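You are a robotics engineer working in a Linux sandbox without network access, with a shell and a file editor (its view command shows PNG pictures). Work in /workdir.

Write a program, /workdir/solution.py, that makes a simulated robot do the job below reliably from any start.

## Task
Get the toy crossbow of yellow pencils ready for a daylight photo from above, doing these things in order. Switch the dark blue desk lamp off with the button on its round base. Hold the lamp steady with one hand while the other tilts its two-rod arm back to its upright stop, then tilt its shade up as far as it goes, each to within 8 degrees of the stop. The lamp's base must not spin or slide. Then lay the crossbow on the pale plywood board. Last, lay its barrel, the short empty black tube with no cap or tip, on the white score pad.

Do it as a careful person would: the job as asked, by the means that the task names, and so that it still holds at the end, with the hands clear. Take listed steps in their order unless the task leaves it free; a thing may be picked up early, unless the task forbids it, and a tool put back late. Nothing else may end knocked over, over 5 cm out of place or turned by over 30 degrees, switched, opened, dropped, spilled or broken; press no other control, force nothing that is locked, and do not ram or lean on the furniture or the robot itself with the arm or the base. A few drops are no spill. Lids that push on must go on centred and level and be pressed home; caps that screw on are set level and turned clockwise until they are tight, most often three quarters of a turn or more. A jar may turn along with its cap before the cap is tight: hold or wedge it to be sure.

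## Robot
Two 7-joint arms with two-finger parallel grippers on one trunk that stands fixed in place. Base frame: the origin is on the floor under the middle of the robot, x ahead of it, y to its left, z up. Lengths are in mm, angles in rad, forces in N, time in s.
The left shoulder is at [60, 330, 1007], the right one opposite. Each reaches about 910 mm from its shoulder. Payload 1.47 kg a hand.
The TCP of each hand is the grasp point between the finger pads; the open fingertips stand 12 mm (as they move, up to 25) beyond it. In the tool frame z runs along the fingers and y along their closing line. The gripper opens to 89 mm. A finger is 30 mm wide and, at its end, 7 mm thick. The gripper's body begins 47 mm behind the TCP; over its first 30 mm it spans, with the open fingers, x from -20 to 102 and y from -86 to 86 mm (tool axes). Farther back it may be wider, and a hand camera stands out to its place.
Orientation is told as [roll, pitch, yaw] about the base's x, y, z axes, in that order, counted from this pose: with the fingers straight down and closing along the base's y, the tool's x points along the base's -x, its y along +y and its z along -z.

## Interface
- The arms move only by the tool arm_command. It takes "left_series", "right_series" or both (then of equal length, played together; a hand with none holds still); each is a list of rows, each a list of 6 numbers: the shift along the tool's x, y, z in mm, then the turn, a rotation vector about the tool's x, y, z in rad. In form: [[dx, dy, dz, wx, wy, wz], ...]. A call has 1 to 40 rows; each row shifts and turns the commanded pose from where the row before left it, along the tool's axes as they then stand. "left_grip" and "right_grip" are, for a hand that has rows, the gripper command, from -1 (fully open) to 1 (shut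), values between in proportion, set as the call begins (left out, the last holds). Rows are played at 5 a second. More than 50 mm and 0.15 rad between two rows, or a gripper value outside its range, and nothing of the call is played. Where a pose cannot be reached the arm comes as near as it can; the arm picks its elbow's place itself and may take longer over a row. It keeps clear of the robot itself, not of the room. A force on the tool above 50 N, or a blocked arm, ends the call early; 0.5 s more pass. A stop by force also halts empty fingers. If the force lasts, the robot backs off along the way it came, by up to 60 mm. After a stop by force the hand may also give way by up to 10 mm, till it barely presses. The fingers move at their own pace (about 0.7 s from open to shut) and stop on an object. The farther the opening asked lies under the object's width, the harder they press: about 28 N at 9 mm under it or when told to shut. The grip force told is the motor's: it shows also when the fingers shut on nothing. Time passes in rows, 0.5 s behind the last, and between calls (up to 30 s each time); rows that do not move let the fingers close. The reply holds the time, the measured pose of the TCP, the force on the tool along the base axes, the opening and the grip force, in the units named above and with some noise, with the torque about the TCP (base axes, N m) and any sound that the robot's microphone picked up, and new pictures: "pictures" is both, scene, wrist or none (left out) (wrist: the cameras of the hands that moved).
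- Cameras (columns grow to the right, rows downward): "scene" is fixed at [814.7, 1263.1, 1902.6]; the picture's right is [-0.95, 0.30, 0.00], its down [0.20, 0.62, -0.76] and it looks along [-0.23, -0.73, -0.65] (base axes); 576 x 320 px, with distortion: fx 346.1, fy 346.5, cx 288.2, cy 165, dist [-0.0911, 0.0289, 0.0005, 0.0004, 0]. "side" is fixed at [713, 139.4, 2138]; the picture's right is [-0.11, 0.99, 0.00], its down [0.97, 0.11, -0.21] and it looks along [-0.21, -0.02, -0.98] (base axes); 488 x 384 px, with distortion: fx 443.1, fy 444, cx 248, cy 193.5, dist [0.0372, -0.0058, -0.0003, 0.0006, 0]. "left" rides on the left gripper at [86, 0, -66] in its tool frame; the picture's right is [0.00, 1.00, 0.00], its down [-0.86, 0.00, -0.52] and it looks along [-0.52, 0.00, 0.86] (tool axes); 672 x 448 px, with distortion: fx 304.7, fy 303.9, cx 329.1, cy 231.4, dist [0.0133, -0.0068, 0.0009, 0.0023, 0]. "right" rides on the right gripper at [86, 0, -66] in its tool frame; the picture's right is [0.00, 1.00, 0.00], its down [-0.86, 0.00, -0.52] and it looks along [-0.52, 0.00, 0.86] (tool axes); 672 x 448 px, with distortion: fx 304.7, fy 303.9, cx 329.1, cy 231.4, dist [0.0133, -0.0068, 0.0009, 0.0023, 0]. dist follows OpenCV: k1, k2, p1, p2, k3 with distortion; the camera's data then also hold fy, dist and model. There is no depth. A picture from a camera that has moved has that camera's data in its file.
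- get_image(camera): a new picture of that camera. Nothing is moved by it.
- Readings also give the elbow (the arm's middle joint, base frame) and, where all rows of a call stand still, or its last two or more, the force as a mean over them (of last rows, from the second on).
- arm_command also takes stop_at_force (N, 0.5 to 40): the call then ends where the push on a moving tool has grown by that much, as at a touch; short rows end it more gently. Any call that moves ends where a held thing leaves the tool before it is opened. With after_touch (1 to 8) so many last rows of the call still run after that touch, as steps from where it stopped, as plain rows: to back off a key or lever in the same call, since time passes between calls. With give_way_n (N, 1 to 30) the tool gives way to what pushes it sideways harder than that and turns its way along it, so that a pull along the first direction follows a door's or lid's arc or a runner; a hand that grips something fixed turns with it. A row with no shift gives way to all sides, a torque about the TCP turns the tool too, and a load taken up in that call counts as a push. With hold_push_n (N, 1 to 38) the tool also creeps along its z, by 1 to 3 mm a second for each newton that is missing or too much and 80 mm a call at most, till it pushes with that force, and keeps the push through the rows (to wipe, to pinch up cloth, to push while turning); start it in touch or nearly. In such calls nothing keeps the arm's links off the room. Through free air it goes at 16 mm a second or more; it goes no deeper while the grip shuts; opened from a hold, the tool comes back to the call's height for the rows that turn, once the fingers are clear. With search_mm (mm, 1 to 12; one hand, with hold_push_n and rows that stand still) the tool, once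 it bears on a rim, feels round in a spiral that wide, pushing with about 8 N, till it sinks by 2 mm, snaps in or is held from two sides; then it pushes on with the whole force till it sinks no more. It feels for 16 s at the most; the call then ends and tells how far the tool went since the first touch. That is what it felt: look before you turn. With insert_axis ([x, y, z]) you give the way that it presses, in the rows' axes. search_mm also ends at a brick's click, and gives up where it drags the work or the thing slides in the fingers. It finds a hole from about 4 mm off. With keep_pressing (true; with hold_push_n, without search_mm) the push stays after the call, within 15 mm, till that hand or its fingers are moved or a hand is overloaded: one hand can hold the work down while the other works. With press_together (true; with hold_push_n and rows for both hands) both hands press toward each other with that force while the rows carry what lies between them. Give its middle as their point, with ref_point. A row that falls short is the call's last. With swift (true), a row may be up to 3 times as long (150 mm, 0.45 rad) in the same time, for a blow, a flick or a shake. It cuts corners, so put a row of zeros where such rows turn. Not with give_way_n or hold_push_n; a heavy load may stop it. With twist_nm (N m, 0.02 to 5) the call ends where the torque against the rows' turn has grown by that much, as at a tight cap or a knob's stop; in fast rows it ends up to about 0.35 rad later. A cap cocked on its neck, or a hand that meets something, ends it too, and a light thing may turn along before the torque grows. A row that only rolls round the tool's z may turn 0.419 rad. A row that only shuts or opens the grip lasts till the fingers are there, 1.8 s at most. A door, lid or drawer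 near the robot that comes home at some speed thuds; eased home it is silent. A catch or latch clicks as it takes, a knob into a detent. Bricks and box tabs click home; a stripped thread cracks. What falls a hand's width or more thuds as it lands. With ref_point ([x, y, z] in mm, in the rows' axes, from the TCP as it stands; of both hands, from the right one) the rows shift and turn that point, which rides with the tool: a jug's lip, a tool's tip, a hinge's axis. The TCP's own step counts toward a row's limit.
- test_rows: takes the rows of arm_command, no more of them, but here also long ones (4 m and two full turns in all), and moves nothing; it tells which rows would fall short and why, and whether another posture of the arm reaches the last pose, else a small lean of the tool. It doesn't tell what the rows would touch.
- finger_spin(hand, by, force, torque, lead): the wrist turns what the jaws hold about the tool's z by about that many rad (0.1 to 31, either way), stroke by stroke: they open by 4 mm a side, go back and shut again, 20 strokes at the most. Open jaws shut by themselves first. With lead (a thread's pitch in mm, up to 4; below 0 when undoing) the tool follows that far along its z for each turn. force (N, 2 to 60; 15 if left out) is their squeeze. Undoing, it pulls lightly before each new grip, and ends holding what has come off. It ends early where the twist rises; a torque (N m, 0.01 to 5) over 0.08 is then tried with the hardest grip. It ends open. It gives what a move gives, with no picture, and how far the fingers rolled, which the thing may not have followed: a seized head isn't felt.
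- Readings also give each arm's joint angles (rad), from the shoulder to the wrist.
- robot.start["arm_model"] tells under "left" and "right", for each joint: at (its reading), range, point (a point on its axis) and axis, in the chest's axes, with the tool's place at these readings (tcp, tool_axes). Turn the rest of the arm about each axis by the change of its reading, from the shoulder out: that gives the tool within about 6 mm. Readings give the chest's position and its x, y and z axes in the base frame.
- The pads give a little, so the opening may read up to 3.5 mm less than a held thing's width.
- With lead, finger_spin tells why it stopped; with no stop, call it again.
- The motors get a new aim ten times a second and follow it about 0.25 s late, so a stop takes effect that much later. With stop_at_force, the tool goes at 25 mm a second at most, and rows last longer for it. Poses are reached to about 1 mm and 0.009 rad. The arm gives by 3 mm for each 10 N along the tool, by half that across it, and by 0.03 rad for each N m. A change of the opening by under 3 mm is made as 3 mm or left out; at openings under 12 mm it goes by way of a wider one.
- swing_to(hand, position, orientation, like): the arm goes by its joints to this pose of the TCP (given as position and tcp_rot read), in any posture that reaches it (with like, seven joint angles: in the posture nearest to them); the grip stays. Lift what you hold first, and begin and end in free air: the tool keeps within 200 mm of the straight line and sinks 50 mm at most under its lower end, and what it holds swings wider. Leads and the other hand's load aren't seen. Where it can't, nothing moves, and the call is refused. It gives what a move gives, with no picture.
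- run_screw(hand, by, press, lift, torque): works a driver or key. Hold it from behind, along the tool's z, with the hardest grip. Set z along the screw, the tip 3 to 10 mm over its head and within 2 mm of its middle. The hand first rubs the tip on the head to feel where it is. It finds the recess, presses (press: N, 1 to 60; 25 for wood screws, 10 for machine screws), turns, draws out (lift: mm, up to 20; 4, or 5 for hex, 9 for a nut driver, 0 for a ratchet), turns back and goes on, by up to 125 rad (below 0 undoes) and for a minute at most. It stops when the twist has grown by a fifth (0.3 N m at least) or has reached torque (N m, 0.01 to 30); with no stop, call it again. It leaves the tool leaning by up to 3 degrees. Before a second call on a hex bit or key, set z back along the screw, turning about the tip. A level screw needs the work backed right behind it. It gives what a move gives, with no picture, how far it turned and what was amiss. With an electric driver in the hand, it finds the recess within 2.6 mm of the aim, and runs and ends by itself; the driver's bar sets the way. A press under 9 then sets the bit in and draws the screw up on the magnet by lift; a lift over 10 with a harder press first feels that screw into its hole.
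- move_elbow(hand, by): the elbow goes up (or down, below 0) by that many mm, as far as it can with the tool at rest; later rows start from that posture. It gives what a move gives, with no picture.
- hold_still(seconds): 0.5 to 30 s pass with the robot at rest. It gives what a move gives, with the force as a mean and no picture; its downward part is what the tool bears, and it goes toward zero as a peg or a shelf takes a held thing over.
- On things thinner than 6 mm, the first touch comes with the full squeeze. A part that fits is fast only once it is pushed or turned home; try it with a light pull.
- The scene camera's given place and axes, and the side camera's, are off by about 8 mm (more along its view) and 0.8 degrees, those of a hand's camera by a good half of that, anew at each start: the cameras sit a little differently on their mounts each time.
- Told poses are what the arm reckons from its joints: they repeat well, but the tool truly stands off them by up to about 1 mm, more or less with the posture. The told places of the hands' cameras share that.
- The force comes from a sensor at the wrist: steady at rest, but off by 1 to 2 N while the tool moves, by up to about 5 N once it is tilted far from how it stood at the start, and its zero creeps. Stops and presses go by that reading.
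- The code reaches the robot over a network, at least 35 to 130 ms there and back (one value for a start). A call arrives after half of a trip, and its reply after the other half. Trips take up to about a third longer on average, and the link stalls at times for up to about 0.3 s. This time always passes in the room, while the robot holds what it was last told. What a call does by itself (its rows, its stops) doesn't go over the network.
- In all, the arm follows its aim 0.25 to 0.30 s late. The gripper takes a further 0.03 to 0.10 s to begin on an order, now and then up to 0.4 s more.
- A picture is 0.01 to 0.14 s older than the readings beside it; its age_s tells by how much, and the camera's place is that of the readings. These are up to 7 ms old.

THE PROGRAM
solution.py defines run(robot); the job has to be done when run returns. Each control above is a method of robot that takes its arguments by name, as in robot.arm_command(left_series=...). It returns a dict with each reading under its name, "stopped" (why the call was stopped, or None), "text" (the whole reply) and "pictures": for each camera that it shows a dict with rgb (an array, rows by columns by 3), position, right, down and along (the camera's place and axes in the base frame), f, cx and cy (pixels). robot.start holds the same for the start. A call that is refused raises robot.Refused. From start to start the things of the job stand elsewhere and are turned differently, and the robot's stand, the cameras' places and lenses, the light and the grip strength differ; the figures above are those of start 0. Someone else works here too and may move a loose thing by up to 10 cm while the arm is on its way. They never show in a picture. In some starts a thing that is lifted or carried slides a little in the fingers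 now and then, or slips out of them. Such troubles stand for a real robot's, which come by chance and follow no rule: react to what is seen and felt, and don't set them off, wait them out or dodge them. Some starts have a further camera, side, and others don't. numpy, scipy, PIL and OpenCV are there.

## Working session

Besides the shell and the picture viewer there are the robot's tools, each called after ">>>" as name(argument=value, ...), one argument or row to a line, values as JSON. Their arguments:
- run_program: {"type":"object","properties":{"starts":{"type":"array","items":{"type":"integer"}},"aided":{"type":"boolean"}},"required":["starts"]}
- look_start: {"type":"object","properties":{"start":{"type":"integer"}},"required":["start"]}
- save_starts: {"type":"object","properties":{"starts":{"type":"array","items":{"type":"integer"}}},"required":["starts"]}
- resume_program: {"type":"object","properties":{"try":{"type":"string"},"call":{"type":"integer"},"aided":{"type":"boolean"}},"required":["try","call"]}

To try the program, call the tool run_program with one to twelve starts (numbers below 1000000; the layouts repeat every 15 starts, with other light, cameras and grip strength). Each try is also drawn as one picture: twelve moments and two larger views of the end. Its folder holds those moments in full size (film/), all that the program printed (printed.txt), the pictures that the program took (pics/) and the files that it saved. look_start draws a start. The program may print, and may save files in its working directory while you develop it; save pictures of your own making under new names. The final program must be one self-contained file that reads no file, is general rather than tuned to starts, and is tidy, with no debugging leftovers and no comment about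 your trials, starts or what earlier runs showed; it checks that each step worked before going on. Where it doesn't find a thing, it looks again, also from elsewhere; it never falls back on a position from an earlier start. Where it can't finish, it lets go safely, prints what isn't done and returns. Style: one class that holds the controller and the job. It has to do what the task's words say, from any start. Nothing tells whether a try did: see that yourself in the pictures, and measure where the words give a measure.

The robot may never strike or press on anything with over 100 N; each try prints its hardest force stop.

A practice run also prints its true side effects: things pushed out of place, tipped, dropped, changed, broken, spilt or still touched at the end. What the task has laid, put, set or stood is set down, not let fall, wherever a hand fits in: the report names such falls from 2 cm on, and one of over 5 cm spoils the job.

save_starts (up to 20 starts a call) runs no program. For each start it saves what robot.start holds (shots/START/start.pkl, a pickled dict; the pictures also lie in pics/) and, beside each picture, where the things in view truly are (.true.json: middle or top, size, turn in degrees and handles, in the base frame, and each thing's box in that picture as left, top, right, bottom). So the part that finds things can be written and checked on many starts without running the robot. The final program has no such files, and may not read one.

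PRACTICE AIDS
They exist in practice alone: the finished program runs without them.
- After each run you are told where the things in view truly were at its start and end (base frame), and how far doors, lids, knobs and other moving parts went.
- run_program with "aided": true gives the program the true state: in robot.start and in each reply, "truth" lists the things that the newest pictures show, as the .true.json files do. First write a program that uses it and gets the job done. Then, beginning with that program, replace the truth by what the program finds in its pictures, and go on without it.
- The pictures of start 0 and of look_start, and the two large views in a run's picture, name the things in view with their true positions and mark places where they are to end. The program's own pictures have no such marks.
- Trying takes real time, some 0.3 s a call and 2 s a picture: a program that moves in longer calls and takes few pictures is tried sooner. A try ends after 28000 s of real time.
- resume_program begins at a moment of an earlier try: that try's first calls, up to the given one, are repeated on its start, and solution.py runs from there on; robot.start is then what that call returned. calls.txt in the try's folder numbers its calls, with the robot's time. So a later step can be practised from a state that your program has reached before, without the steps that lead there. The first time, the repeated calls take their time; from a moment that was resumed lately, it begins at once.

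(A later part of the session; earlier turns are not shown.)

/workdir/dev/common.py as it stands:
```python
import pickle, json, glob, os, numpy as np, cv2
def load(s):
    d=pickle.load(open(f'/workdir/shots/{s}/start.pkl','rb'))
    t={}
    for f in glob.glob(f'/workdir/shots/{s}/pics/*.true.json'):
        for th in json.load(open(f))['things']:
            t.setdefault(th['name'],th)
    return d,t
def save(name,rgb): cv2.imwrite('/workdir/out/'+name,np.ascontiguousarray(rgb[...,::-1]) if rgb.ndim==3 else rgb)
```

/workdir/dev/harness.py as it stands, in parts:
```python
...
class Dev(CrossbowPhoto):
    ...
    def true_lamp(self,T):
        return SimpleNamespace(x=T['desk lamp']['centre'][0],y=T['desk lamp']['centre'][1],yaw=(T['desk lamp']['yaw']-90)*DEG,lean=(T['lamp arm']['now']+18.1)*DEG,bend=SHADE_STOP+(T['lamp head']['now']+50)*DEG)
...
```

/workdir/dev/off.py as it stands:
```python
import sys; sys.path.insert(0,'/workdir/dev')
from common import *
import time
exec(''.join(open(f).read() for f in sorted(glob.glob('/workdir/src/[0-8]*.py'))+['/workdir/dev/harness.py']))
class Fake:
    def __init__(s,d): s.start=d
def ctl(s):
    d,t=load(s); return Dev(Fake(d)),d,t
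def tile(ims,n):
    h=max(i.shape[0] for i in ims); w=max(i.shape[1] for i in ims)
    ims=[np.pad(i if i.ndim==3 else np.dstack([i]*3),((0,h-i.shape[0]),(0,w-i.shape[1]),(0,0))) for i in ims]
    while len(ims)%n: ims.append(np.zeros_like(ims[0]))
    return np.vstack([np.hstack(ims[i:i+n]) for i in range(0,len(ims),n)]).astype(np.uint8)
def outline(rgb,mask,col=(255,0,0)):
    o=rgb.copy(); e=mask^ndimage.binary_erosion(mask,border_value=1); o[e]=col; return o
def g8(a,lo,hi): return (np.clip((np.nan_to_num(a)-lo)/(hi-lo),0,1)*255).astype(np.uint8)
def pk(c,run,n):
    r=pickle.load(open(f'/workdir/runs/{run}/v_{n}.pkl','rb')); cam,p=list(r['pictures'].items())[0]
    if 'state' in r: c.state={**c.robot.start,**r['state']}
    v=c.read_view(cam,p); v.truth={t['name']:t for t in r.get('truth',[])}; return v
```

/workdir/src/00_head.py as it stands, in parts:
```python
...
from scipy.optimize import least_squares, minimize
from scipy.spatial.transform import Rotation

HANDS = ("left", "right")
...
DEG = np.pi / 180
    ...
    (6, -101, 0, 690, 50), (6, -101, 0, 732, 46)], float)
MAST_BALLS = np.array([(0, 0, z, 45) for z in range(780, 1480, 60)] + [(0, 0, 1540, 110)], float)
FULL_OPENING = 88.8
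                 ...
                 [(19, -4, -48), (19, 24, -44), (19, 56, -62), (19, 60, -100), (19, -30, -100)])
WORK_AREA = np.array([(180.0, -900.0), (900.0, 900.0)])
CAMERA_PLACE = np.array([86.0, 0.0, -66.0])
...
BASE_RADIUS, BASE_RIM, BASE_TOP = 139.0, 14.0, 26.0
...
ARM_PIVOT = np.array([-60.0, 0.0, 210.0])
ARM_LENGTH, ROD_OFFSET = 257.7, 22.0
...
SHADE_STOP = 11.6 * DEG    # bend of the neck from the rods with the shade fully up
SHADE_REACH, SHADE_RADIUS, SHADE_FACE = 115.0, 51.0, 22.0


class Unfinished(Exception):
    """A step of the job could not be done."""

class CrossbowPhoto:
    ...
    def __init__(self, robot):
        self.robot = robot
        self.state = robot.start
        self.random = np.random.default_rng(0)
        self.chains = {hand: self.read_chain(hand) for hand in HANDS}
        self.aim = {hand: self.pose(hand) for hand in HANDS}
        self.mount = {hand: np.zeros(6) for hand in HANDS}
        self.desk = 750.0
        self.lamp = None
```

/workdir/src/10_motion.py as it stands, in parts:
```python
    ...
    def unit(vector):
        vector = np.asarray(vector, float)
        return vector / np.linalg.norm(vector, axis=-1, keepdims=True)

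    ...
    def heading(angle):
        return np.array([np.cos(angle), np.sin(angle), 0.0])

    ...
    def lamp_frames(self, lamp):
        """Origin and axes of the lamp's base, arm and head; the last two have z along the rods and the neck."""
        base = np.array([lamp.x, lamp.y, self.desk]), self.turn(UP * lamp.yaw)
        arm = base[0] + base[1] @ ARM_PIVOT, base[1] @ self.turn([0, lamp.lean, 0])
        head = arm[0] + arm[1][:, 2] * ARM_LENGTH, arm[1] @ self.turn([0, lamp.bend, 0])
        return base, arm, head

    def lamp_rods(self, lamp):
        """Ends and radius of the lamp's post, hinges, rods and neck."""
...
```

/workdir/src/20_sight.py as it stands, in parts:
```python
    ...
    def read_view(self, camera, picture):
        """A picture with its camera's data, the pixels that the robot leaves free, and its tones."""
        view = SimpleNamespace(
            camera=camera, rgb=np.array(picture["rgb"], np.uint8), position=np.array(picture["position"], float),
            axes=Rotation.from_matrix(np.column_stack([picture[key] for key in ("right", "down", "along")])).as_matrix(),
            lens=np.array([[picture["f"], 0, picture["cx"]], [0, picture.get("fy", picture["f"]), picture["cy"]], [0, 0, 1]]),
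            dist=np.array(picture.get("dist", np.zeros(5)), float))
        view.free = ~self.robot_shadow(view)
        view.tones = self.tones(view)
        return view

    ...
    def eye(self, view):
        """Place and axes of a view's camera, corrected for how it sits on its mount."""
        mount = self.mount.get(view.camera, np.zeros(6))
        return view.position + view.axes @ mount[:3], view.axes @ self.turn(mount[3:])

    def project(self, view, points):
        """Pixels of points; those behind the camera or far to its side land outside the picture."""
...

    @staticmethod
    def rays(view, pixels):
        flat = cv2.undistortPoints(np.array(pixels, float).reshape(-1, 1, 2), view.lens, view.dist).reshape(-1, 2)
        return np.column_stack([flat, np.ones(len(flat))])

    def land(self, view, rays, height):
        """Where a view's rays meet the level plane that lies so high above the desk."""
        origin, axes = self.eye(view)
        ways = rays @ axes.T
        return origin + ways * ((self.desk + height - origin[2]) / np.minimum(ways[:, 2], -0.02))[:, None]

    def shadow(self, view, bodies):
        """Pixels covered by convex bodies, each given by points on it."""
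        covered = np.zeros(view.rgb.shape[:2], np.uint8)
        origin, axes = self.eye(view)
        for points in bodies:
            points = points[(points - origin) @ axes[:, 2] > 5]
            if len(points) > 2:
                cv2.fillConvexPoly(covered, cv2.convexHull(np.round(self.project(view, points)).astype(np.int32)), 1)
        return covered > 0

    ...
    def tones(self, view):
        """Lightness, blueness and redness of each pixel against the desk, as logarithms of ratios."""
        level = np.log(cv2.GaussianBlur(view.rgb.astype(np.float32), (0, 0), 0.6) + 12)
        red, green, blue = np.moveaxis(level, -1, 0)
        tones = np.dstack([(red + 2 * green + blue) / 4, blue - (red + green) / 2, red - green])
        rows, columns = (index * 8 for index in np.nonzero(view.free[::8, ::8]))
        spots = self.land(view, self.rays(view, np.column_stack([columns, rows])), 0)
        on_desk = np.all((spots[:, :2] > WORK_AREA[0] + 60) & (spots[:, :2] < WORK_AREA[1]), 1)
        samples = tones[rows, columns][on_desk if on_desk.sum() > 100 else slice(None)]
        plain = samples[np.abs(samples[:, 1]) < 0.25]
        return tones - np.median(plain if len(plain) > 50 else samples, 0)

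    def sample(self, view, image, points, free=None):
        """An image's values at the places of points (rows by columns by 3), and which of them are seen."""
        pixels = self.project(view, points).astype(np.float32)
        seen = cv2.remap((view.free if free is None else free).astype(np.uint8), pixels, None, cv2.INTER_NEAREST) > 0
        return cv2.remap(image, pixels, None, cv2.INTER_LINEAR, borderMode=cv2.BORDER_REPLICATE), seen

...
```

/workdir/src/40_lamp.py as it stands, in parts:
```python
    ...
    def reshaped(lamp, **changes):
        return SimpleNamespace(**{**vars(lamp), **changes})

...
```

View /workdir/out/a.png

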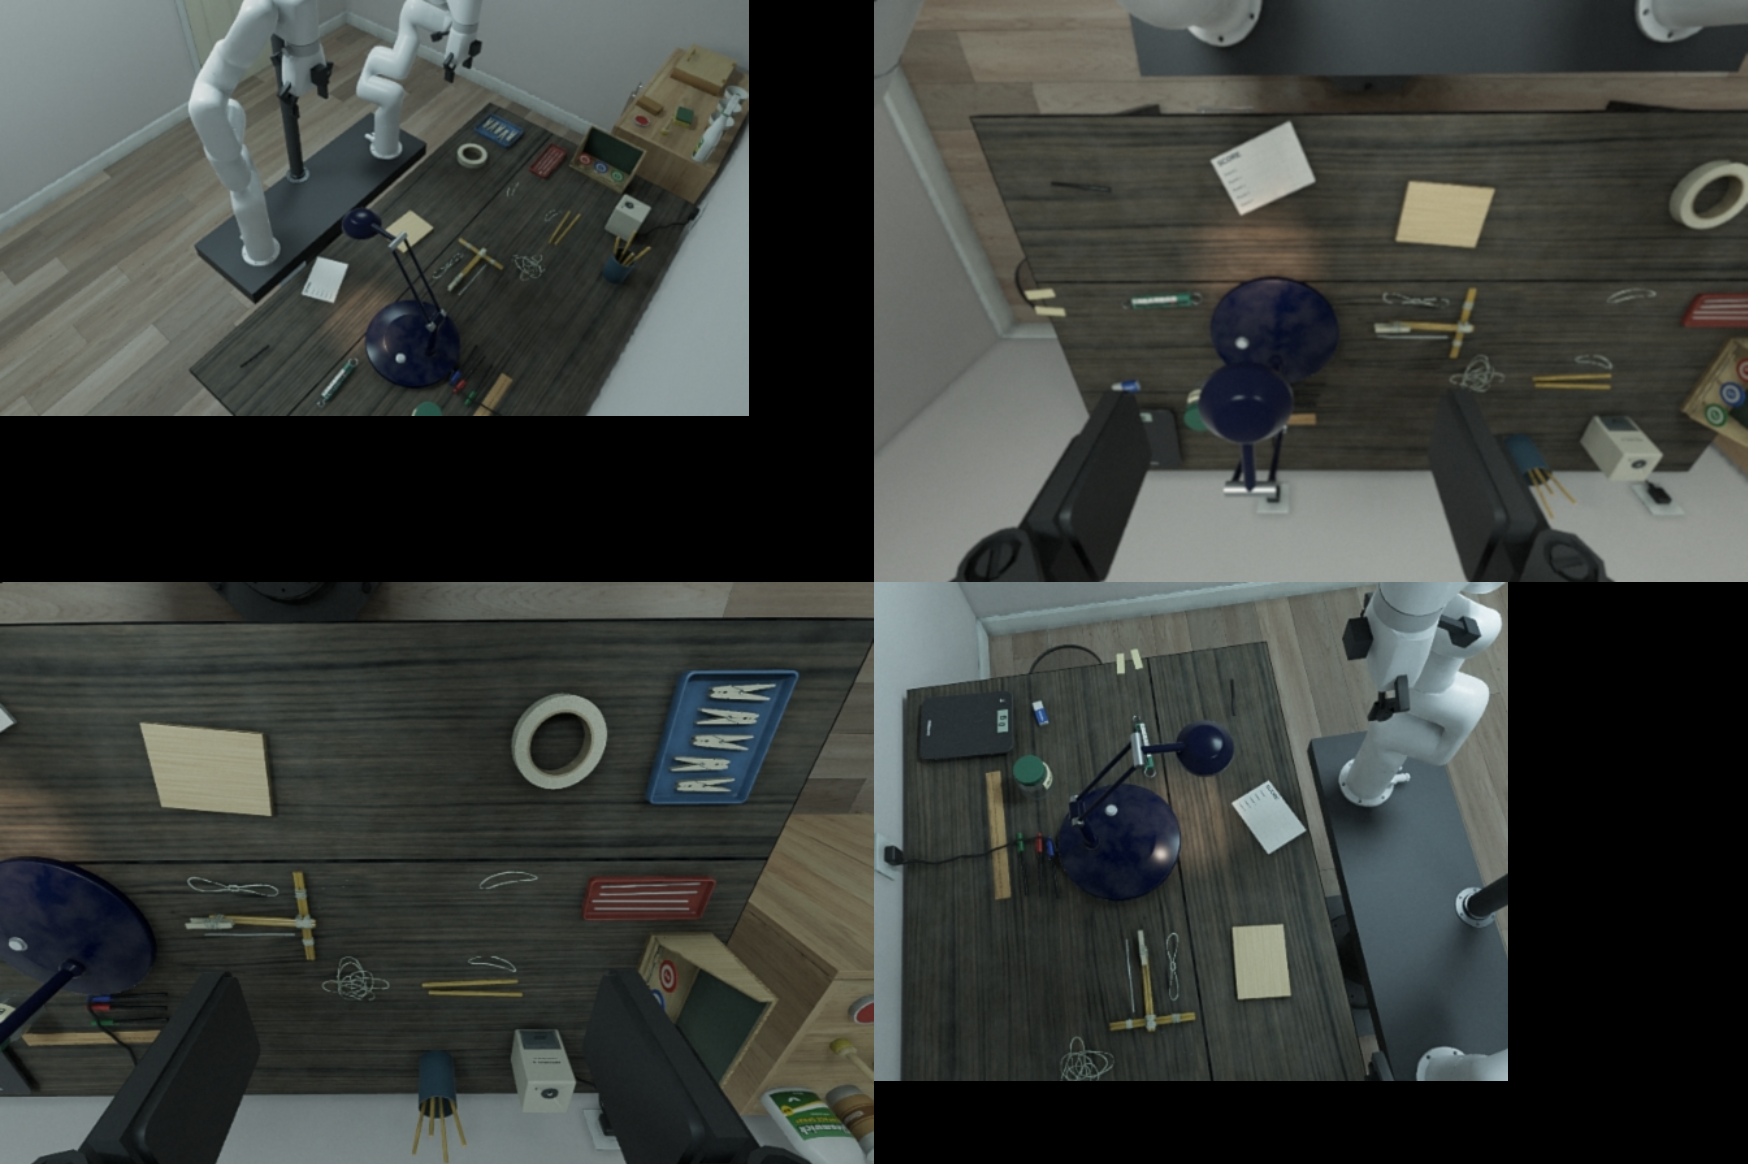

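```bash
cd /workdir && python3 - <<'E'
p='/workdir/src/00_head.py'; s=open(p).read()
s=s.replace("MAST_BALLS = np.array([(0, 0, z, 45) for z in range(780, 1480, 60)] + [(0, 0, 1540, 110)], float)",
"MAST_BALLS = np.array([(-100, 0, z, 50) for z in range(780, 1480, 60)] + [(-70, 0, 1540, 130)], float)")
s=s.replace('''SHADE_REACH, SHADE_RADIUS, SHADE_FACE = 115.0, 51.0, 22.0
''','''SHADE_REACH, SHADE_RADIUS, SHADE_FACE = 115.0, 51.0, 22.0
# Radius and height of the rings that shape the base, and the shade from its face.
BASE_RINGS = np.array([(BASE_RADIUS, 0), (BASE_RADIUS, BASE_RIM), (90, BASE_TOP)])
SHADE_RINGS = np.array([(SHADE_RADIUS, 0), (SHADE_RADIUS, 11), (43, 26), (31, 35), (15, 38)])
''')
open(p,'w').write(s)
E
cat > src/25_calib.py <<'E'

    # ------------------------------------------------------------------ calibration

    def calibrate(self, views):
        """Finds how the hand cameras sit on their mounts, and the desk's height, from the desk's grain."""
        sift, features = cv2.SIFT_create(2500, contrastThreshold=0.008), []
        for view in views:
            points, marks = sift.detectAndCompute(cv2.cvtColor(view.rgb, cv2.COLOR_RGB2GRAY), view.free.astype(np.uint8))
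            if len(points) > 10:
                rays = self.rays(view, [point.pt for point in points])
                features.append((view, rays, marks, self.land(view, rays, 0)[:, :2]))
        pairs = []
        for (one, one_rays, one_marks, one_spots), (two, two_rays, two_marks, two_spots) in combinations(features, 2):
            near = (cdist(one_spots, two_spots) < 35) & self.on_desk(one_spots)[:, None]
            matches = cv2.BFMatcher().knnMatch(one_marks, two_marks, 2, mask=near.astype(np.uint8))
            good = np.array([(match[0].queryIdx, match[0].trainIdx) for match in matches
                             if len(match) == 2 and match[0].distance < min(0.7 * match[1].distance, 250)])
            if len(good):
                reach = sum(np.linalg.norm(self.land(view, rays, 0) - view.position, axis=1)
                            for view, rays in ((one, one_rays[good[:, 0]]), (two, two_rays[good[:, 1]])))
                pairs.append((one, one_rays[good[:, 0]], two, two_rays[good[:, 1]], 900 / reach[:, None]))
        spread = np.array([5, 5, 5, 0.01, 0.01, 0.01] * 2 + [10])

        def misses(values):
            scaled = values * spread
            self.mount, self.desk = dict(zip(HANDS, scaled[:12].reshape(2, 6))), DESK_HEIGHT + scaled[12]
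            return np.concatenate([values] + [((self.land(one, one_rays, 0) - self.land(two, two_rays, 0))[:, :2] * weight).ravel()
                                              for one, one_rays, two, two_rays, weight in pairs])

        values = np.zeros(13)
        for slack in (5, 2, 0.7):
            values = least_squares(misses, values, loss="cauchy", f_scale=slack).x
        return np.abs(misses(values)[13:])
E
cat > src/30_lampsight.py <<'E'

    # ------------------------------------------------------------------ lamp: finding

    @staticmethod
    def blueness(view):
        return np.clip((view.tones[..., 1] - 0.05) / 0.2, 0, 1) * (view.tones[..., 0] < 0.35).astype(np.float32)

    def find_lamp(self, views):
        """The lamp's place and shape, or None: first its base as a blue disc, then its arm and shade."""
        grid = self.grid(*WORK_AREA, 8, BASE_RIM)
        blue, seen = np.array([self.sample(view, self.blueness(view), grid) for view in views]).swapaxes(0, 1)
        blue = (blue * seen).sum(0) / np.maximum(seen.sum(0), 1)
        radius = np.hypot(*np.mgrid[-24:25, -24:25]) * 8
        disc, ring = radius < BASE_RADIUS - 10, (radius > BASE_RADIUS + 10) & (radius < BASE_RADIUS + 50)
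        score = cv2.filter2D(blue, -1, disc / disc.sum() - ring / ring.sum(), borderType=cv2.BORDER_CONSTANT)
        if score.max() < 0.5:
            return None
        x, y, _ = grid[np.unravel_index(score.argmax(), score.shape)]
        lamp = self.guess_shape(SimpleNamespace(x=x, y=y), views, np.arange(-180, 180, 3) * DEG)
        return self.fit_lamp(lamp, views, (16, 8))

    def guess_shape(self, lamp, views, yaws):
        """Tries all turns and tilts for the one whose rods and shade lie on blue, apart from the base."""
        shapes = np.array(list(product(yaws, np.arange(-12, 56, 4) * DEG, np.arange(4, 90, 7) * DEG)))
        yaw, lean, bend = shapes.T[..., None]
        along_arm = np.r_[np.repeat([0.3, 0.6, 0.9], 2), [1] * 7] * ARM_LENGTH
        along_head = np.r_[[0] * 6, 45, SHADE_REACH + np.array([-32, 0, 32, 0, 0, 75])]
        side = np.r_[[-ROD_OFFSET, ROD_OFFSET] * 3, 0, 0, 0, 0, -32, 32, 0]
        ahead = ARM_PIVOT[0] + along_arm * np.sin(lean) + along_head * np.sin(lean + bend)
        height = ARM_PIVOT[2] + along_arm * np.cos(lean) + along_head * np.cos(lean + bend)
        points = np.dstack([lamp.x + ahead * np.cos(yaw) - side * np.sin(yaw),
                            lamp.y + ahead * np.sin(yaw) + side * np.cos(yaw), self.desk + height])
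        foot = np.array([(lamp.x, lamp.y, self.desk + 8) + self.heading(angle) * (BASE_RADIUS + 15) for angle in range(19)])
        score = 0
        for view, part in product(views, [slice(None)]):
            blur = 7 * view.lens[0, 0] / np.linalg.norm(view.position - (lamp.x, lamp.y, self.desk + 350))
            free = view.free & ~self.shadow(view, [foot])
            blue, seen = self.sample(view, cv2.GaussianBlur(self.blueness(view), (0, 0), blur), points, free)
            score = score + np.where(seen, blue, 0.3) @ np.r_[[1] * 12, -2]
        yaw, lean, bend = shapes[np.argmax(score)]
        return self.reshaped(lamp, yaw=yaw, lean=lean, bend=bend)

    def lamp_outline(self, lamp, eye):
        """Points on the outlines of the lamp's parts as seen from a place, their outward normals and the parts' depth."""
        base, _, head = self.lamp_frames(lamp)
        parts = []
        post, _, *rods, _, neck = self.lamp_rods(lamp)
        for (a, b, radius), side in product((post, *rods, neck), (-1, 1)):
            middles = np.linspace(a, b, int(np.linalg.norm(b - a) / 12))[1:-1]
            normals = side * self.unit(np.cross(b - a, middles - eye))
            parts.append((middles + normals * radius, normals, np.full(len(middles), radius)))
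        face = head[0] + head[1] @ (SHADE_FACE, 0, SHADE_REACH)
        for middle, axes, rings, count in ((base[0], np.eye(3), BASE_RINGS, 90),
                                           (face, head[1][:, ::-1] * (1, 1, -1), SHADE_RINGS, 36)):
            angles = np.linspace(0, 2 * np.pi, count, endpoint=False)
            outward = np.column_stack([np.cos(angles), np.sin(angles)]) @ axes[:, :2].T
            points = middle + rings[:, :1, None] * outward + rings[:, 1:, None] * axes[:, 2]
            normals = self.unit(np.cross(np.cross(axes[:, 2], outward), points[0] - eye))
            normals *= np.sign(np.sum(normals * outward, 1, keepdims=True))
            outmost = np.sum(points * normals, 2).argmax(0)
            parts.append((points[outmost, np.arange(count)], normals, np.full(count, 15.0)))
        return [np.concatenate(column) for column in zip(*parts)]

    def fit_lamp(self, lamp, views, slacks):
        """Moves the lamp's outlines onto the edges between blue and the rest; match is the share that fits."""
        names, scales = ("x", "y", "yaw", "lean", "bend"), np.array([1, 1, 1 / 200, 1 / 250, 1 / 115])
        blues = [self.blueness(view) for view in views]

        def shaped(values):
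            return SimpleNamespace(**dict(zip(names, values * scales)))

        def contrasts(values, slack):
            found = []
            for view, blue in zip(views, blues):
                points, normals, depths = self.lamp_outline(shaped(values), self.eye(view)[0])
                steps = np.outer([0.25, 0.7, 1.3], np.full(len(points), slack))
                shades, seen = self.sample(view, blue, points + np.vstack([-np.minimum(steps, depths), steps])[..., None] * normals)
                found.append((shades[:3] - shades[3:]).mean(0)[seen.all(0)])
            return np.concatenate(found)

        values = np.array([getattr(lamp, name) for name in names]) / scales
        for slack in slacks:
            values = minimize(lambda trial: -contrasts(trial, slack).sum(), values, method="Nelder-Mead",
                              options=dict(initial_simplex=values + slack * np.eye(6, 5), xatol=slack / 15, fatol=1)).x
        return self.reshaped(shaped(values), match=np.mean(np.r_[contrasts(values, max(slacks[-1], 4)), 0] > 0.3))
E
python3 - <<'E'
p='/workdir/src/00_head.py'; s=open(p).read()
s=s.replace("from scipy.spatial.transform","from scipy.spatial.distance import cdist\nfrom scipy.spatial.transform")
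s=s.replace("WORK_AREA = np.array([(180.0, -900.0), (900.0, 900.0)])","DESK_HEIGHT = 750.0\nWORK_AREA = np.array([(180.0, -900.0), (950.0, 900.0)])")
s=s.replace("self.desk = 750.0","self.desk = DESK_HEIGHT")
open(p,'w').write(s)
p='/workdir/src/20_sight.py'; s=open(p).read()
s=s.replace('''        spots = self.land(view, self.rays(view, np.column_stack([columns, rows])), 0)
        on_desk = np.all((spots[:, :2] > WORK_AREA[0] + 60) & (spots[:, :2] < WORK_AREA[1]), 1)
''','''        on_desk = self.on_desk(self.land(view, self.rays(view, np.column_stack([columns, rows])), 0))
''')
s=s.replace('''    def shadow(self''','''    @staticmethod
    def on_desk(points):
        return np.all((points[:, :2] > WORK_AREA[0] + 60) & (points[:, :2] < WORK_AREA[1]), 1)

    def shadow(self''',1)
open(p,'w').write(s)
p='/workdir/src/30_lampsight.py'; s=open(p).read()
s=s.replace("for view, part in product(views, [slice(None)]):","for view in views:")
s=s.replace("np.arange(-180, 180, 3)","np.arange(-180, 180, 4)")
open(p,'w').write(s)
E
cat > dev/t_lamp0.py <<'E'
import sys; sys.path.insert(0,'/workdir/dev')
from off import *
def err(l,t): return '%5.1f %5.1f yaw %5.1f lean %5.1f bend %5.1f match %.2f'%(l.x-t.x,l.y-t.y,((l.yaw-t.yaw)/DEG+180)%360-180,(l.lean-t.lean)/DEG,(l.bend-t.bend)/DEG,l.match)
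if __name__=='__main__':
  for s in range(15):
    c,d,t=ctl(s); t0=time.time()
    vs=[c.read_view(k,p) for k,p in d['pictures'].items() if k!='side']
    l=c.find_lamp(vs); print(s,err(l,c.true_lamp(t)),'%.1fs'%(time.time()-t0))
E
python3 dev/t_lamp0.py
```

```text
0  -2.8  -0.3 yaw  -1.3 lean  13.6 bend -53.5 match 0.43 0.6s
1  11.6   0.9 yaw   2.3 lean   5.9 bend -21.9 match 0.48 0.6s
2  -6.6   4.3 yaw -10.1 lean  10.0 bend   9.3 match 0.47 0.6s
3   2.5   2.6 yaw  -0.3 lean   0.6 bend   4.1 match 0.59 0.5s
4  11.1  -3.4 yaw  -1.1 lean   1.2 bend  -3.5 match 0.62 0.9s
5 -13.1   5.5 yaw   0.9 lean  13.1 bend -45.3 match 0.30 1.5s
6  -0.9  -0.6 yaw   1.0 lean  -1.9 bend  -3.1 match 0.61 0.5s
7  -0.4  -1.4 yaw   0.1 lean  -1.6 bend  16.8 match 0.56 0.8s
8  10.8 -14.7 yaw  -1.9 lean  15.3 bend -56.0 match 0.37 0.5s
9   5.6   8.0 yaw  16.7 lean  19.3 bend   8.1 match 0.42 0.7s
10   4.5  -4.7 yaw  -0.8 lean  -1.1 bend  -1.7 match 0.53 0.6s
11   8.4   6.7 yaw   0.9 lean   1.6 bend  -2.5 match 0.46 0.8s
12   2.5  -1.2 yaw   0.3 lean  -2.7 bend  -1.6 match 0.50 0.7s
13   2.8  -6.2 yaw  -1.9 lean   1.0 bend  -5.1 match 0.63 1.0s
14  -0.8  -1.1 yaw  -0.1 lean  -0.2 bend  -4.1 match 0.66 0.7s
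```

```bash
cd /workdir && cat >> dev/off.py <<'E'
def draw_lamp(c,v,l,col=(255,0,0),im=None):
    im=v.rgb.copy() if im is None else im
    for p in c.project(v,c.lamp_outline(l,c.eye(v)[0])[0]):
        x,y=np.round(p).astype(int)
        if 0<=x<im.shape[1] and 0<=y<im.shape[0]: im[y,x]=col
    return im
E
python3 - <<'E'
import sys; sys.path.insert(0,'/workdir/dev')
from off import *
ims=[]
for s in(0,2,9):
    c,d,t=ctl(s); vs=[c.read_view(k,p) for k,p in d['pictures'].items() if k!='side']
    l=c.find_lamp(vs); T=c.true_lamp(t)
    for v in vs:
        im=np.dstack([g8(c.blueness(v),-0.3,1.5)]*3)
        ims.append(draw_lamp(c,v,T,(0,255,0),draw_lamp(c,v,l,im=im)))
save('a.png',tile(ims,3))
E
```

```text
(no output)
```

View /workdir/out/a.png

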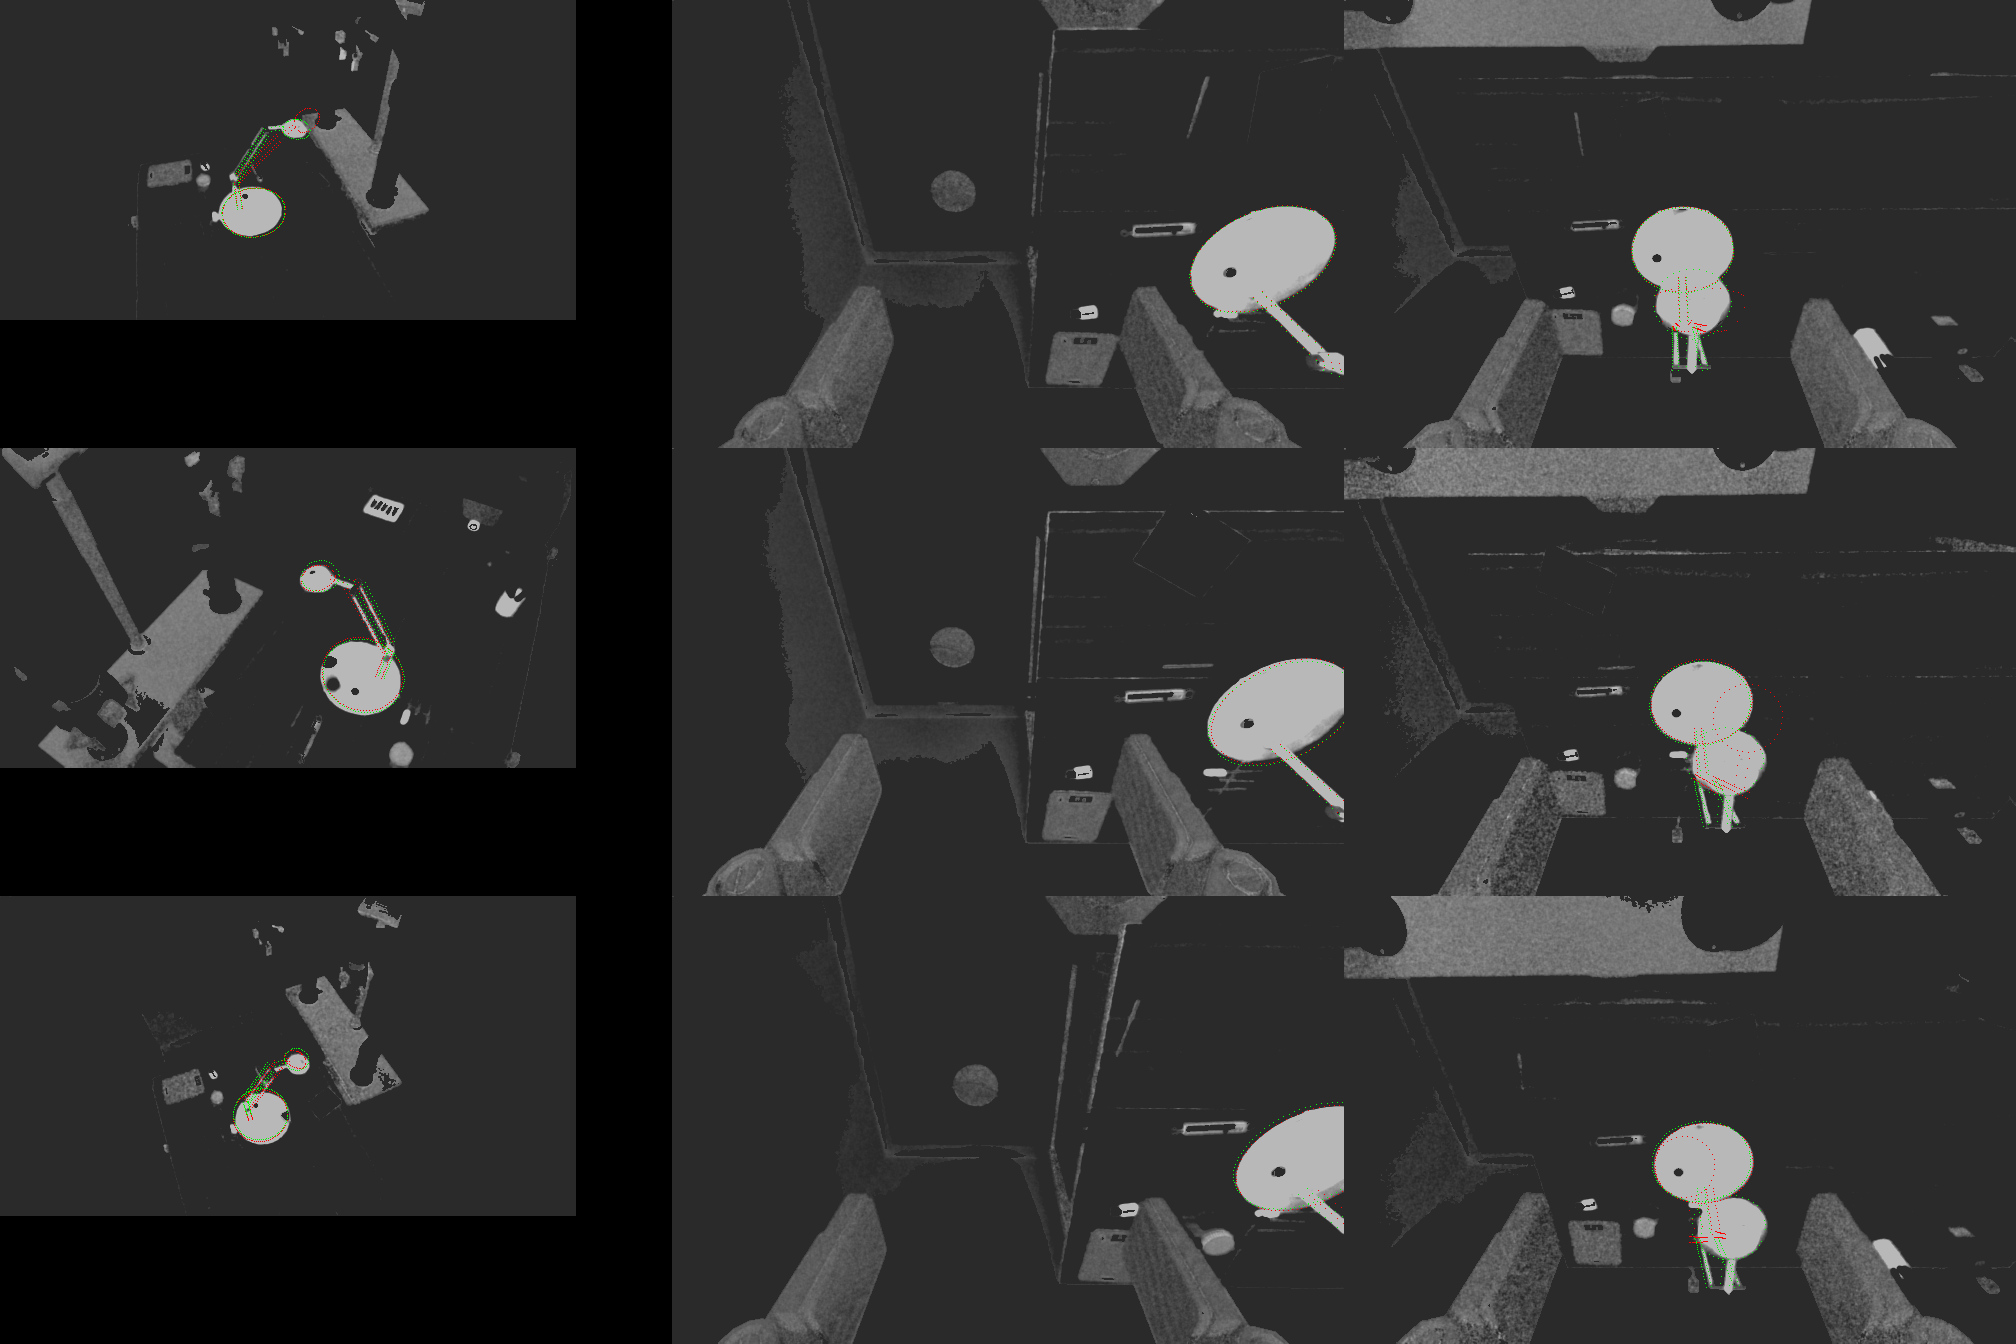

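```bash
cd /workdir && cat > src/30_lampsight.py <<'E'

    # ------------------------------------------------------------------ lamp: finding

    @staticmethod
    def blueness(view):
        return np.clip((view.tones[..., 1] - 0.14) / 0.2, 0, 1) * (view.tones[..., 0] < 0.35).astype(np.float32)

    def find_lamp(self, views):
        """The lamp's place and shape, or None: first its base as a blue disc, then its arm and shade."""
        grid = self.grid(*WORK_AREA, 8, BASE_RIM)
        blue, seen = np.array([self.sample(view, self.blueness(view), grid) for view in views]).swapaxes(0, 1)
        blue = (blue * seen).sum(0) / np.maximum(seen.sum(0), 1)
        radius = np.hypot(*np.mgrid[-24:25, -24:25]) * 8
        disc, ring = radius < BASE_RADIUS - 10, (radius > BASE_RADIUS + 10) & (radius < BASE_RADIUS + 50)
        score = cv2.filter2D(blue, -1, disc / disc.sum() - ring / ring.sum(), borderType=cv2.BORDER_CONSTANT)
        if score.max() < 0.5:
            return None
        x, y, _ = grid[np.unravel_index(score.argmax(), score.shape)]
        return self.fit_lamp(self.likely_shapes(x, y, np.arange(-180, 180, 3) * DEG, views), views, (16, 8))

    def likely_shapes(self, x, y, yaws, views):
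        """Of all turns and tilts of a lamp at this place, those whose shade and neck lie best on blue."""
        shapes = np.array(list(product(yaws, np.arange(-12, 56, 4) * DEG, np.arange(4, 90, 7) * DEG)))
        yaw, lean, bend = shapes.T[..., None]
        along = np.r_[45, SHADE_REACH + np.array([-32, 0, 32, 0, 0, 0, 0, 70])]
        side = np.array([0, 0, 0, 0, -32, 32, -70, 70, 0])
        ahead = ARM_PIVOT[0] + ARM_LENGTH * np.sin(lean) + along * np.sin(lean + bend)
        height = ARM_PIVOT[2] + ARM_LENGTH * np.cos(lean) + along * np.cos(lean + bend)
        points = np.dstack([x + ahead * np.cos(yaw) - side * np.sin(yaw),
                            y + ahead * np.sin(yaw) + side * np.cos(yaw), self.desk + height])
        score = 0
        for view in views:
            blur = 7 * view.lens[0, 0] / np.linalg.norm(view.position - (x, y, self.desk + 350))
            blue, seen = self.sample(view, cv2.GaussianBlur(self.blueness(view), (0, 0), blur), points)
            score = score + np.where(seen, blue, 0.4) @ np.r_[[1] * 6, [-1] * 3]
        return [SimpleNamespace(x=x, y=y, yaw=yaw, lean=lean, bend=bend) for yaw, lean, bend in shapes[np.argsort(-score)[:200]]]

    def lamp_outline(self, lamp, eye):
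        """Points on the outlines of the lamp's parts as seen from a place, their outward normals and the parts' depth."""
        base, _, head = self.lamp_frames(lamp)
        parts = []
        post, _, *rods, _, neck = self.lamp_rods(lamp)
        for (a, b, radius), side in product((post, *rods, neck), (-1, 1)):
            middles = np.linspace(a, b, int(np.linalg.norm(b - a) / 12))[1:-1]
            normals = side * self.unit(np.cross(b - a, middles - eye))
            parts.append((middles + normals * radius, normals, np.full(len(middles), radius)))
        face = head[0] + head[1] @ (SHADE_FACE, 0, SHADE_REACH)
        for middle, axes, rings, count in ((base[0], np.eye(3), BASE_RINGS, 90),
                                           (face, head[1][:, ::-1] * (1, 1, -1), SHADE_RINGS, 60)):
            angles = np.linspace(0, 2 * np.pi, count, endpoint=False)
            outward = np.column_stack([np.cos(angles), np.sin(angles)]) @ axes[:, :2].T
            points = middle + rings[:, :1, None] * outward + rings[:, 1:, None] * axes[:, 2]
            normals = self.unit(np.cross(np.cross(axes[:, 2], outward), points[0] - eye))
            normals *= np.sign(np.sum(normals * outward, 1, keepdims=True))
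            outmost = np.sum(points * normals, 2).argmax(0)
            parts.append((points[outmost, np.arange(count)], normals, np.full(count, 15.0)))
        return [np.concatenate(column) for column in zip(*parts)]

    def fit_lamp(self, guesses, views, slacks):
        """Moves the best guesses' outlines onto the edges between blue and the rest; match is the share that fits."""
        names, scales = ("x", "y", "yaw", "lean", "bend"), np.array([1, 1, 1 / 200, 1 / 250, 1 / 115])
        blues = [self.blueness(view) for view in views]

        def shaped(values):
            return SimpleNamespace(**dict(zip(names, values * scales)))

        def contrasts(values, slack):
            found = []
            for view, blue in zip(views, blues):
                points, normals, depths = self.lamp_outline(shaped(values), self.eye(view)[0])
                steps = np.outer([0.25, 0.7, 1.3], np.full(len(points), slack))
                shades, seen = self.sample(view, blue, points + np.vstack([-np.minimum(steps, depths), steps])[..., None] * normals)
                found.append((shades[:3] - shades[3:]).mean(0)[seen.all(0)])
            return np.concatenate(found)

        def misfit(values, slack):
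            return -contrasts(values, slack).sum()

        trials = [np.array([getattr(guess, name) for name in names]) / scales for guess in guesses]
        for slack, kept in zip(slacks, (4, 2, 1)):
            trials = [minimize(misfit, trial, slack, "Nelder-Mead",
                               options=dict(initial_simplex=trial + slack * np.eye(6, 5), xatol=slack / 15, fatol=1)).x
                      for trial in sorted(trials, key=lambda trial: misfit(trial, slack))[:kept]]
        best = min(trials, key=lambda trial: misfit(trial, slacks[-1]))
        return self.reshaped(shaped(best), match=np.mean(np.r_[contrasts(best, max(slacks[-1], 4)), 0] > 0.3))
E
python3 dev/t_lamp0.py
```

```text
0  -2.7   0.8 yaw   0.7 lean   0.8 bend   0.4 match 0.51 2.4s
1  11.3   3.4 yaw   0.7 lean   1.5 bend  -6.6 match 0.45 2.3s
2 -10.7  -4.7 yaw  -4.7 lean   2.4 bend  10.3 match 0.53 2.1s
3   3.2   3.2 yaw   0.2 lean   1.0 bend   2.6 match 0.58 2.3s
4   5.1  -2.5 yaw  -0.5 lean   0.1 bend   2.4 match 0.58 2.8s
5 -10.7   4.4 yaw -12.5 lean  -1.8 bend  12.4 match 0.38 2.1s
6  -1.2   0.4 yaw   1.8 lean  -0.7 bend  -0.6 match 0.50 2.0s
7  -0.2  -0.9 yaw   0.6 lean  -2.3 bend  18.0 match 0.49 2.8s
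8  10.7 -16.3 yaw  -5.4 lean  17.5 bend  -8.5 match 0.41 2.1s
9   6.2   7.2 yaw  -0.2 lean  -0.1 bend   7.5 match 0.47 2.0s
10   5.0  -4.9 yaw  -0.8 lean  -0.8 bend  -0.4 match 0.50 2.4s
11   8.9   7.0 yaw   1.7 lean   2.0 bend  -2.4 match 0.46 2.4s
12  -1.6  -0.3 yaw   2.0 lean  -2.8 bend   1.2 match 0.49 2.0s
13   0.7  -6.7 yaw  -2.5 lean   0.9 bend  -3.7 match 0.60 2.1s
14   0.5  -2.4 yaw   9.8 lean   8.4 bend   0.3 match 0.49 2.0s
```

```bash
cd /workdir && python3 - <<'E'
import sys; sys.path.insert(0,'/workdir/dev')
from off import *
ims=[]
for s in(5,8,14):
    c,d,t=ctl(s); vs=[c.read_view(k,p) for k,p in d['pictures'].items() if k!='side']
    l=c.find_lamp(vs); T=c.true_lamp(t)
    for v in vs:
        im=np.dstack([g8(c.blueness(v),-0.3,2.5)]*3)
        ims.append(draw_lamp(c,v,T,(0,255,0),draw_lamp(c,v,l,(255,80,80),im=im)))
save('a.png',tile(ims,3))
E
```

```text
(no output)
```

View /workdir/out/a.png

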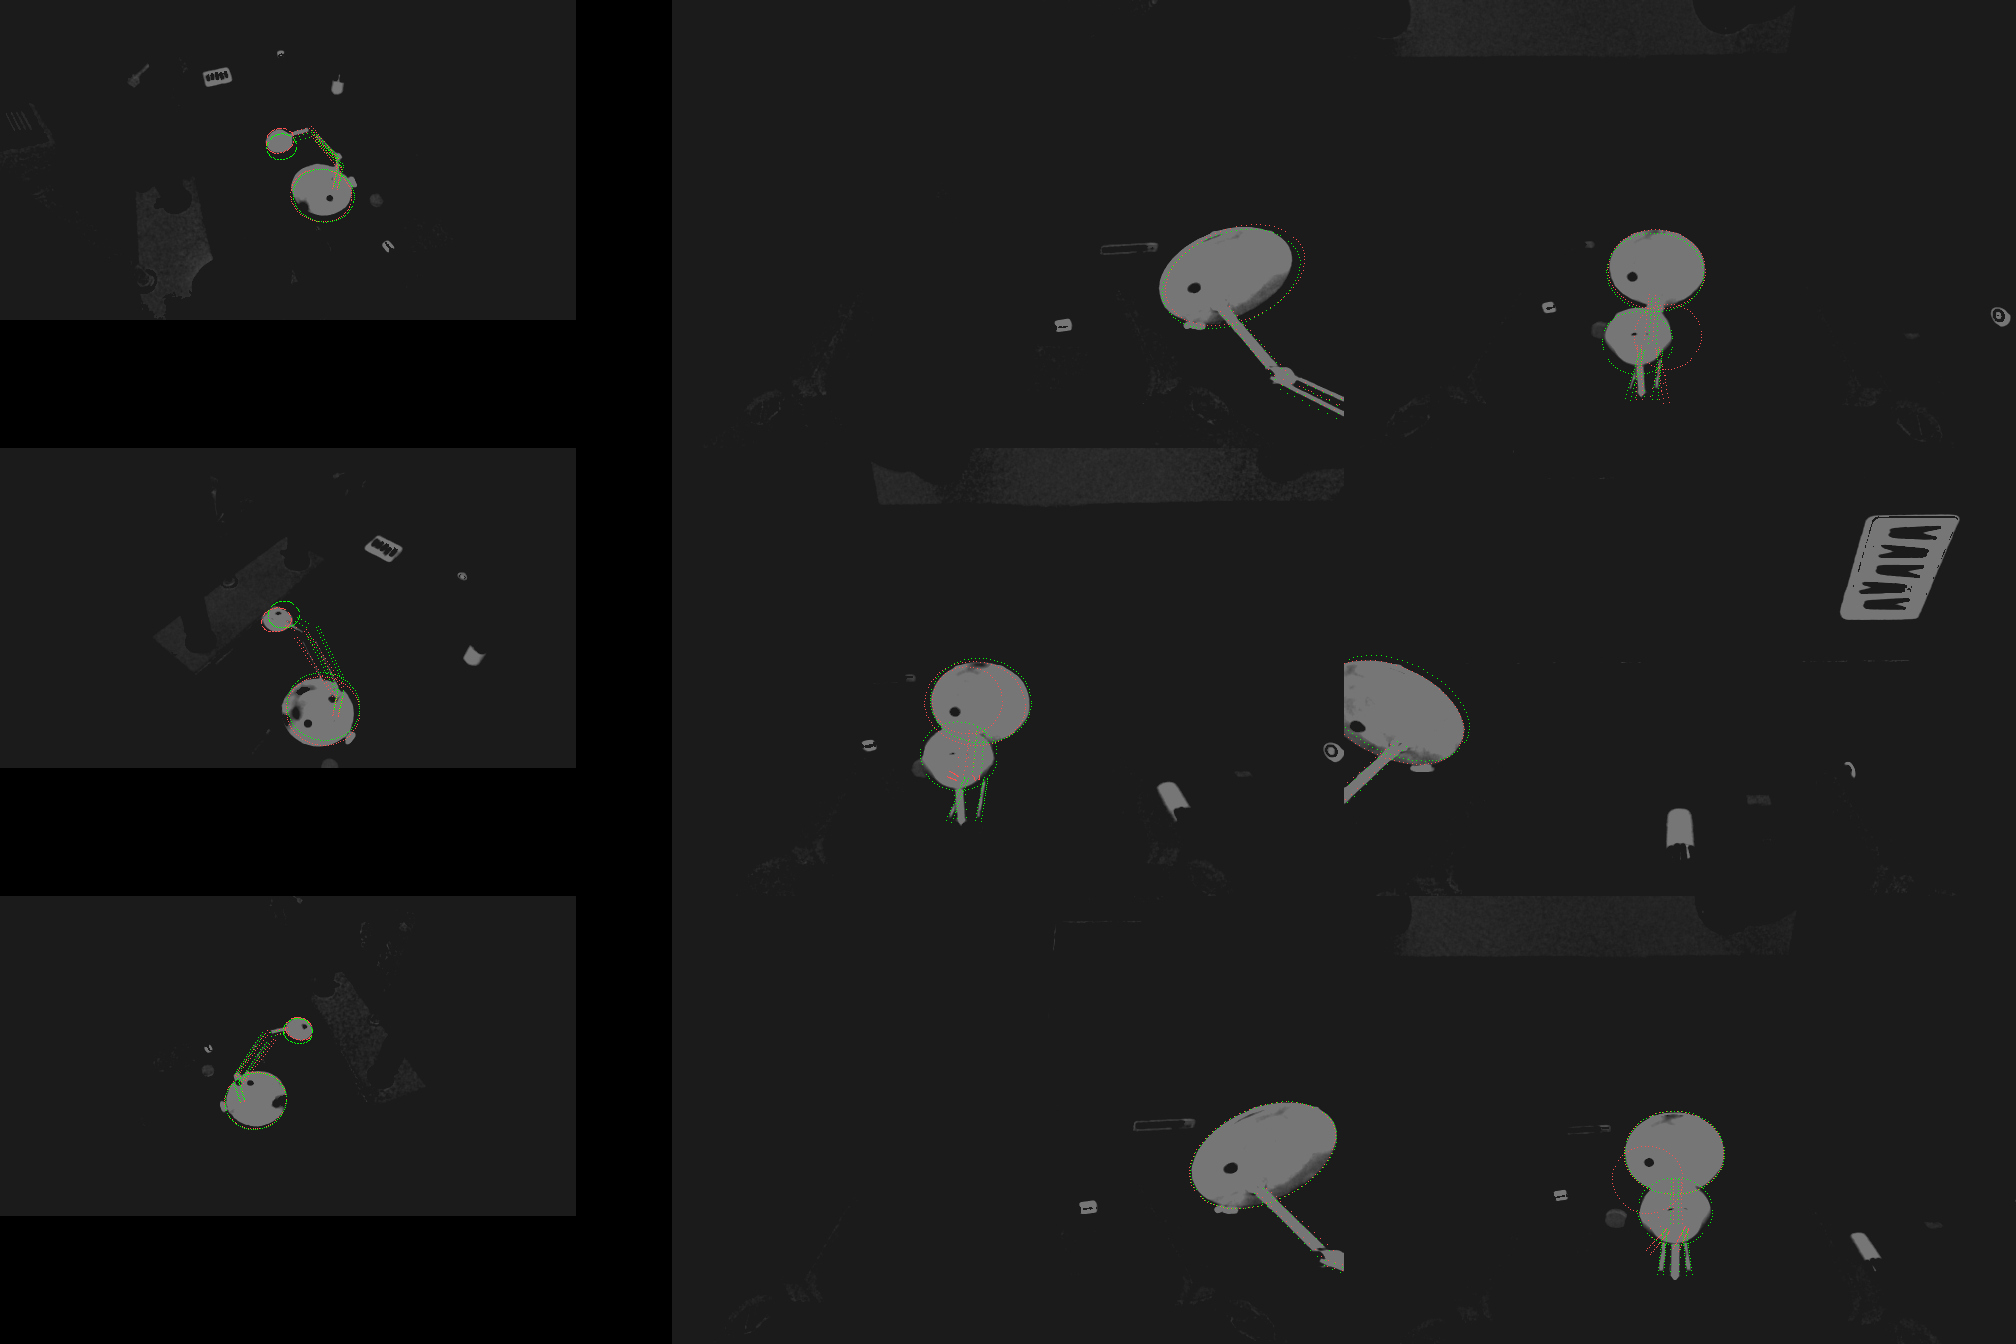

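```bash
cd /workdir && python3 - <<'E'
p='/workdir/src/30_lampsight.py'; s=open(p).read()
s=s.replace('''        score = 0
        for view in views:
            blur = 7 * view.lens[0, 0] / np.linalg.norm(view.position - (x, y, self.desk + 350))
            blue, seen = self.sample(view, cv2.GaussianBlur(self.blueness(view), (0, 0), blur), points)
            score = score + np.where(seen, blue, 0.4) @ np.r_[[1] * 6, [-1] * 3]
''','''        foot = np.array([(x, y, self.desk + BASE_RIM) + self.heading(angle) * (BASE_RADIUS + 10) for angle in range(44)])
        score = 0
        for view in views:
            blur = 7 * view.lens[0, 0] / np.linalg.norm(view.position - (x, y, self.desk + 350))
            blue = cv2.GaussianBlur(self.blueness(view), (0, 0), blur)
            blue, seen = self.sample(view, blue, points, view.free & ~self.shadow(view, [foot]))
            score = score + view.trust * np.where(seen, blue, 0.3) @ np.r_[[1] * 6, [-0.7] * 3]
''')
s=s.replace("found.append((shades[:3] - shades[3:]).mean(0)[seen.all(0)])","found.append(view.trust * (shades[:3] - shades[3:]).mean(0)[seen.all(0)])")
s=s.replace("[:200]]","[:60]]")
open(p,'w').write(s)
p='/workdir/src/20_sight.py'; s=open(p).read()
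s=s.replace('''np.zeros(5)), float))''','''np.zeros(5)), float), trust=1.0 if camera in HANDS else 0.5)''')
open(p,'w').write(s)
E
python3 dev/t_lamp0.py
```

```text
0  -2.9   0.9 yaw   0.3 lean   0.8 bend   1.3 match 0.45 2.0s
1  11.4   3.6 yaw   1.3 lean   1.4 bend  -5.3 match 0.42 1.8s
2   0.1   5.7 yaw   0.1 lean  -0.2 bend   4.4 match 0.39 1.8s
3   2.9   3.1 yaw   0.2 lean  -0.4 bend   8.3 match 0.44 1.7s
4   4.7  -1.6 yaw  -0.7 lean   0.4 bend  -1.9 match 0.49 2.0s
5  -9.2   1.2 yaw  -0.4 lean   0.5 bend  -2.3 match 0.35 1.5s
6   0.4   0.6 yaw  -0.2 lean   1.9 bend  -4.8 match 0.45 1.6s
7  -0.8  -1.2 yaw   0.4 lean  -2.4 bend  18.2 match 0.45 1.8s
8  10.5 -15.9 yaw  -2.5 lean  15.8 bend -57.1 match 0.29 2.0s
9   6.1   7.6 yaw   0.3 lean  -0.5 bend   9.2 match 0.43 1.8s
10   5.0  -5.4 yaw  -0.7 lean  -0.7 bend   1.2 match 0.36 2.1s
11   7.9   6.5 yaw   1.1 lean   1.5 bend  -0.2 match 0.45 2.1s
12  -4.3   1.0 yaw   1.8 lean   0.7 bend  -3.2 match 0.44 1.6s
13   7.6  -6.1 yaw  -1.0 lean   1.9 bend  -5.2 match 0.50 1.9s
14   0.6   0.1 yaw   1.1 lean   0.9 bend  -1.7 match 0.48 1.8s
```

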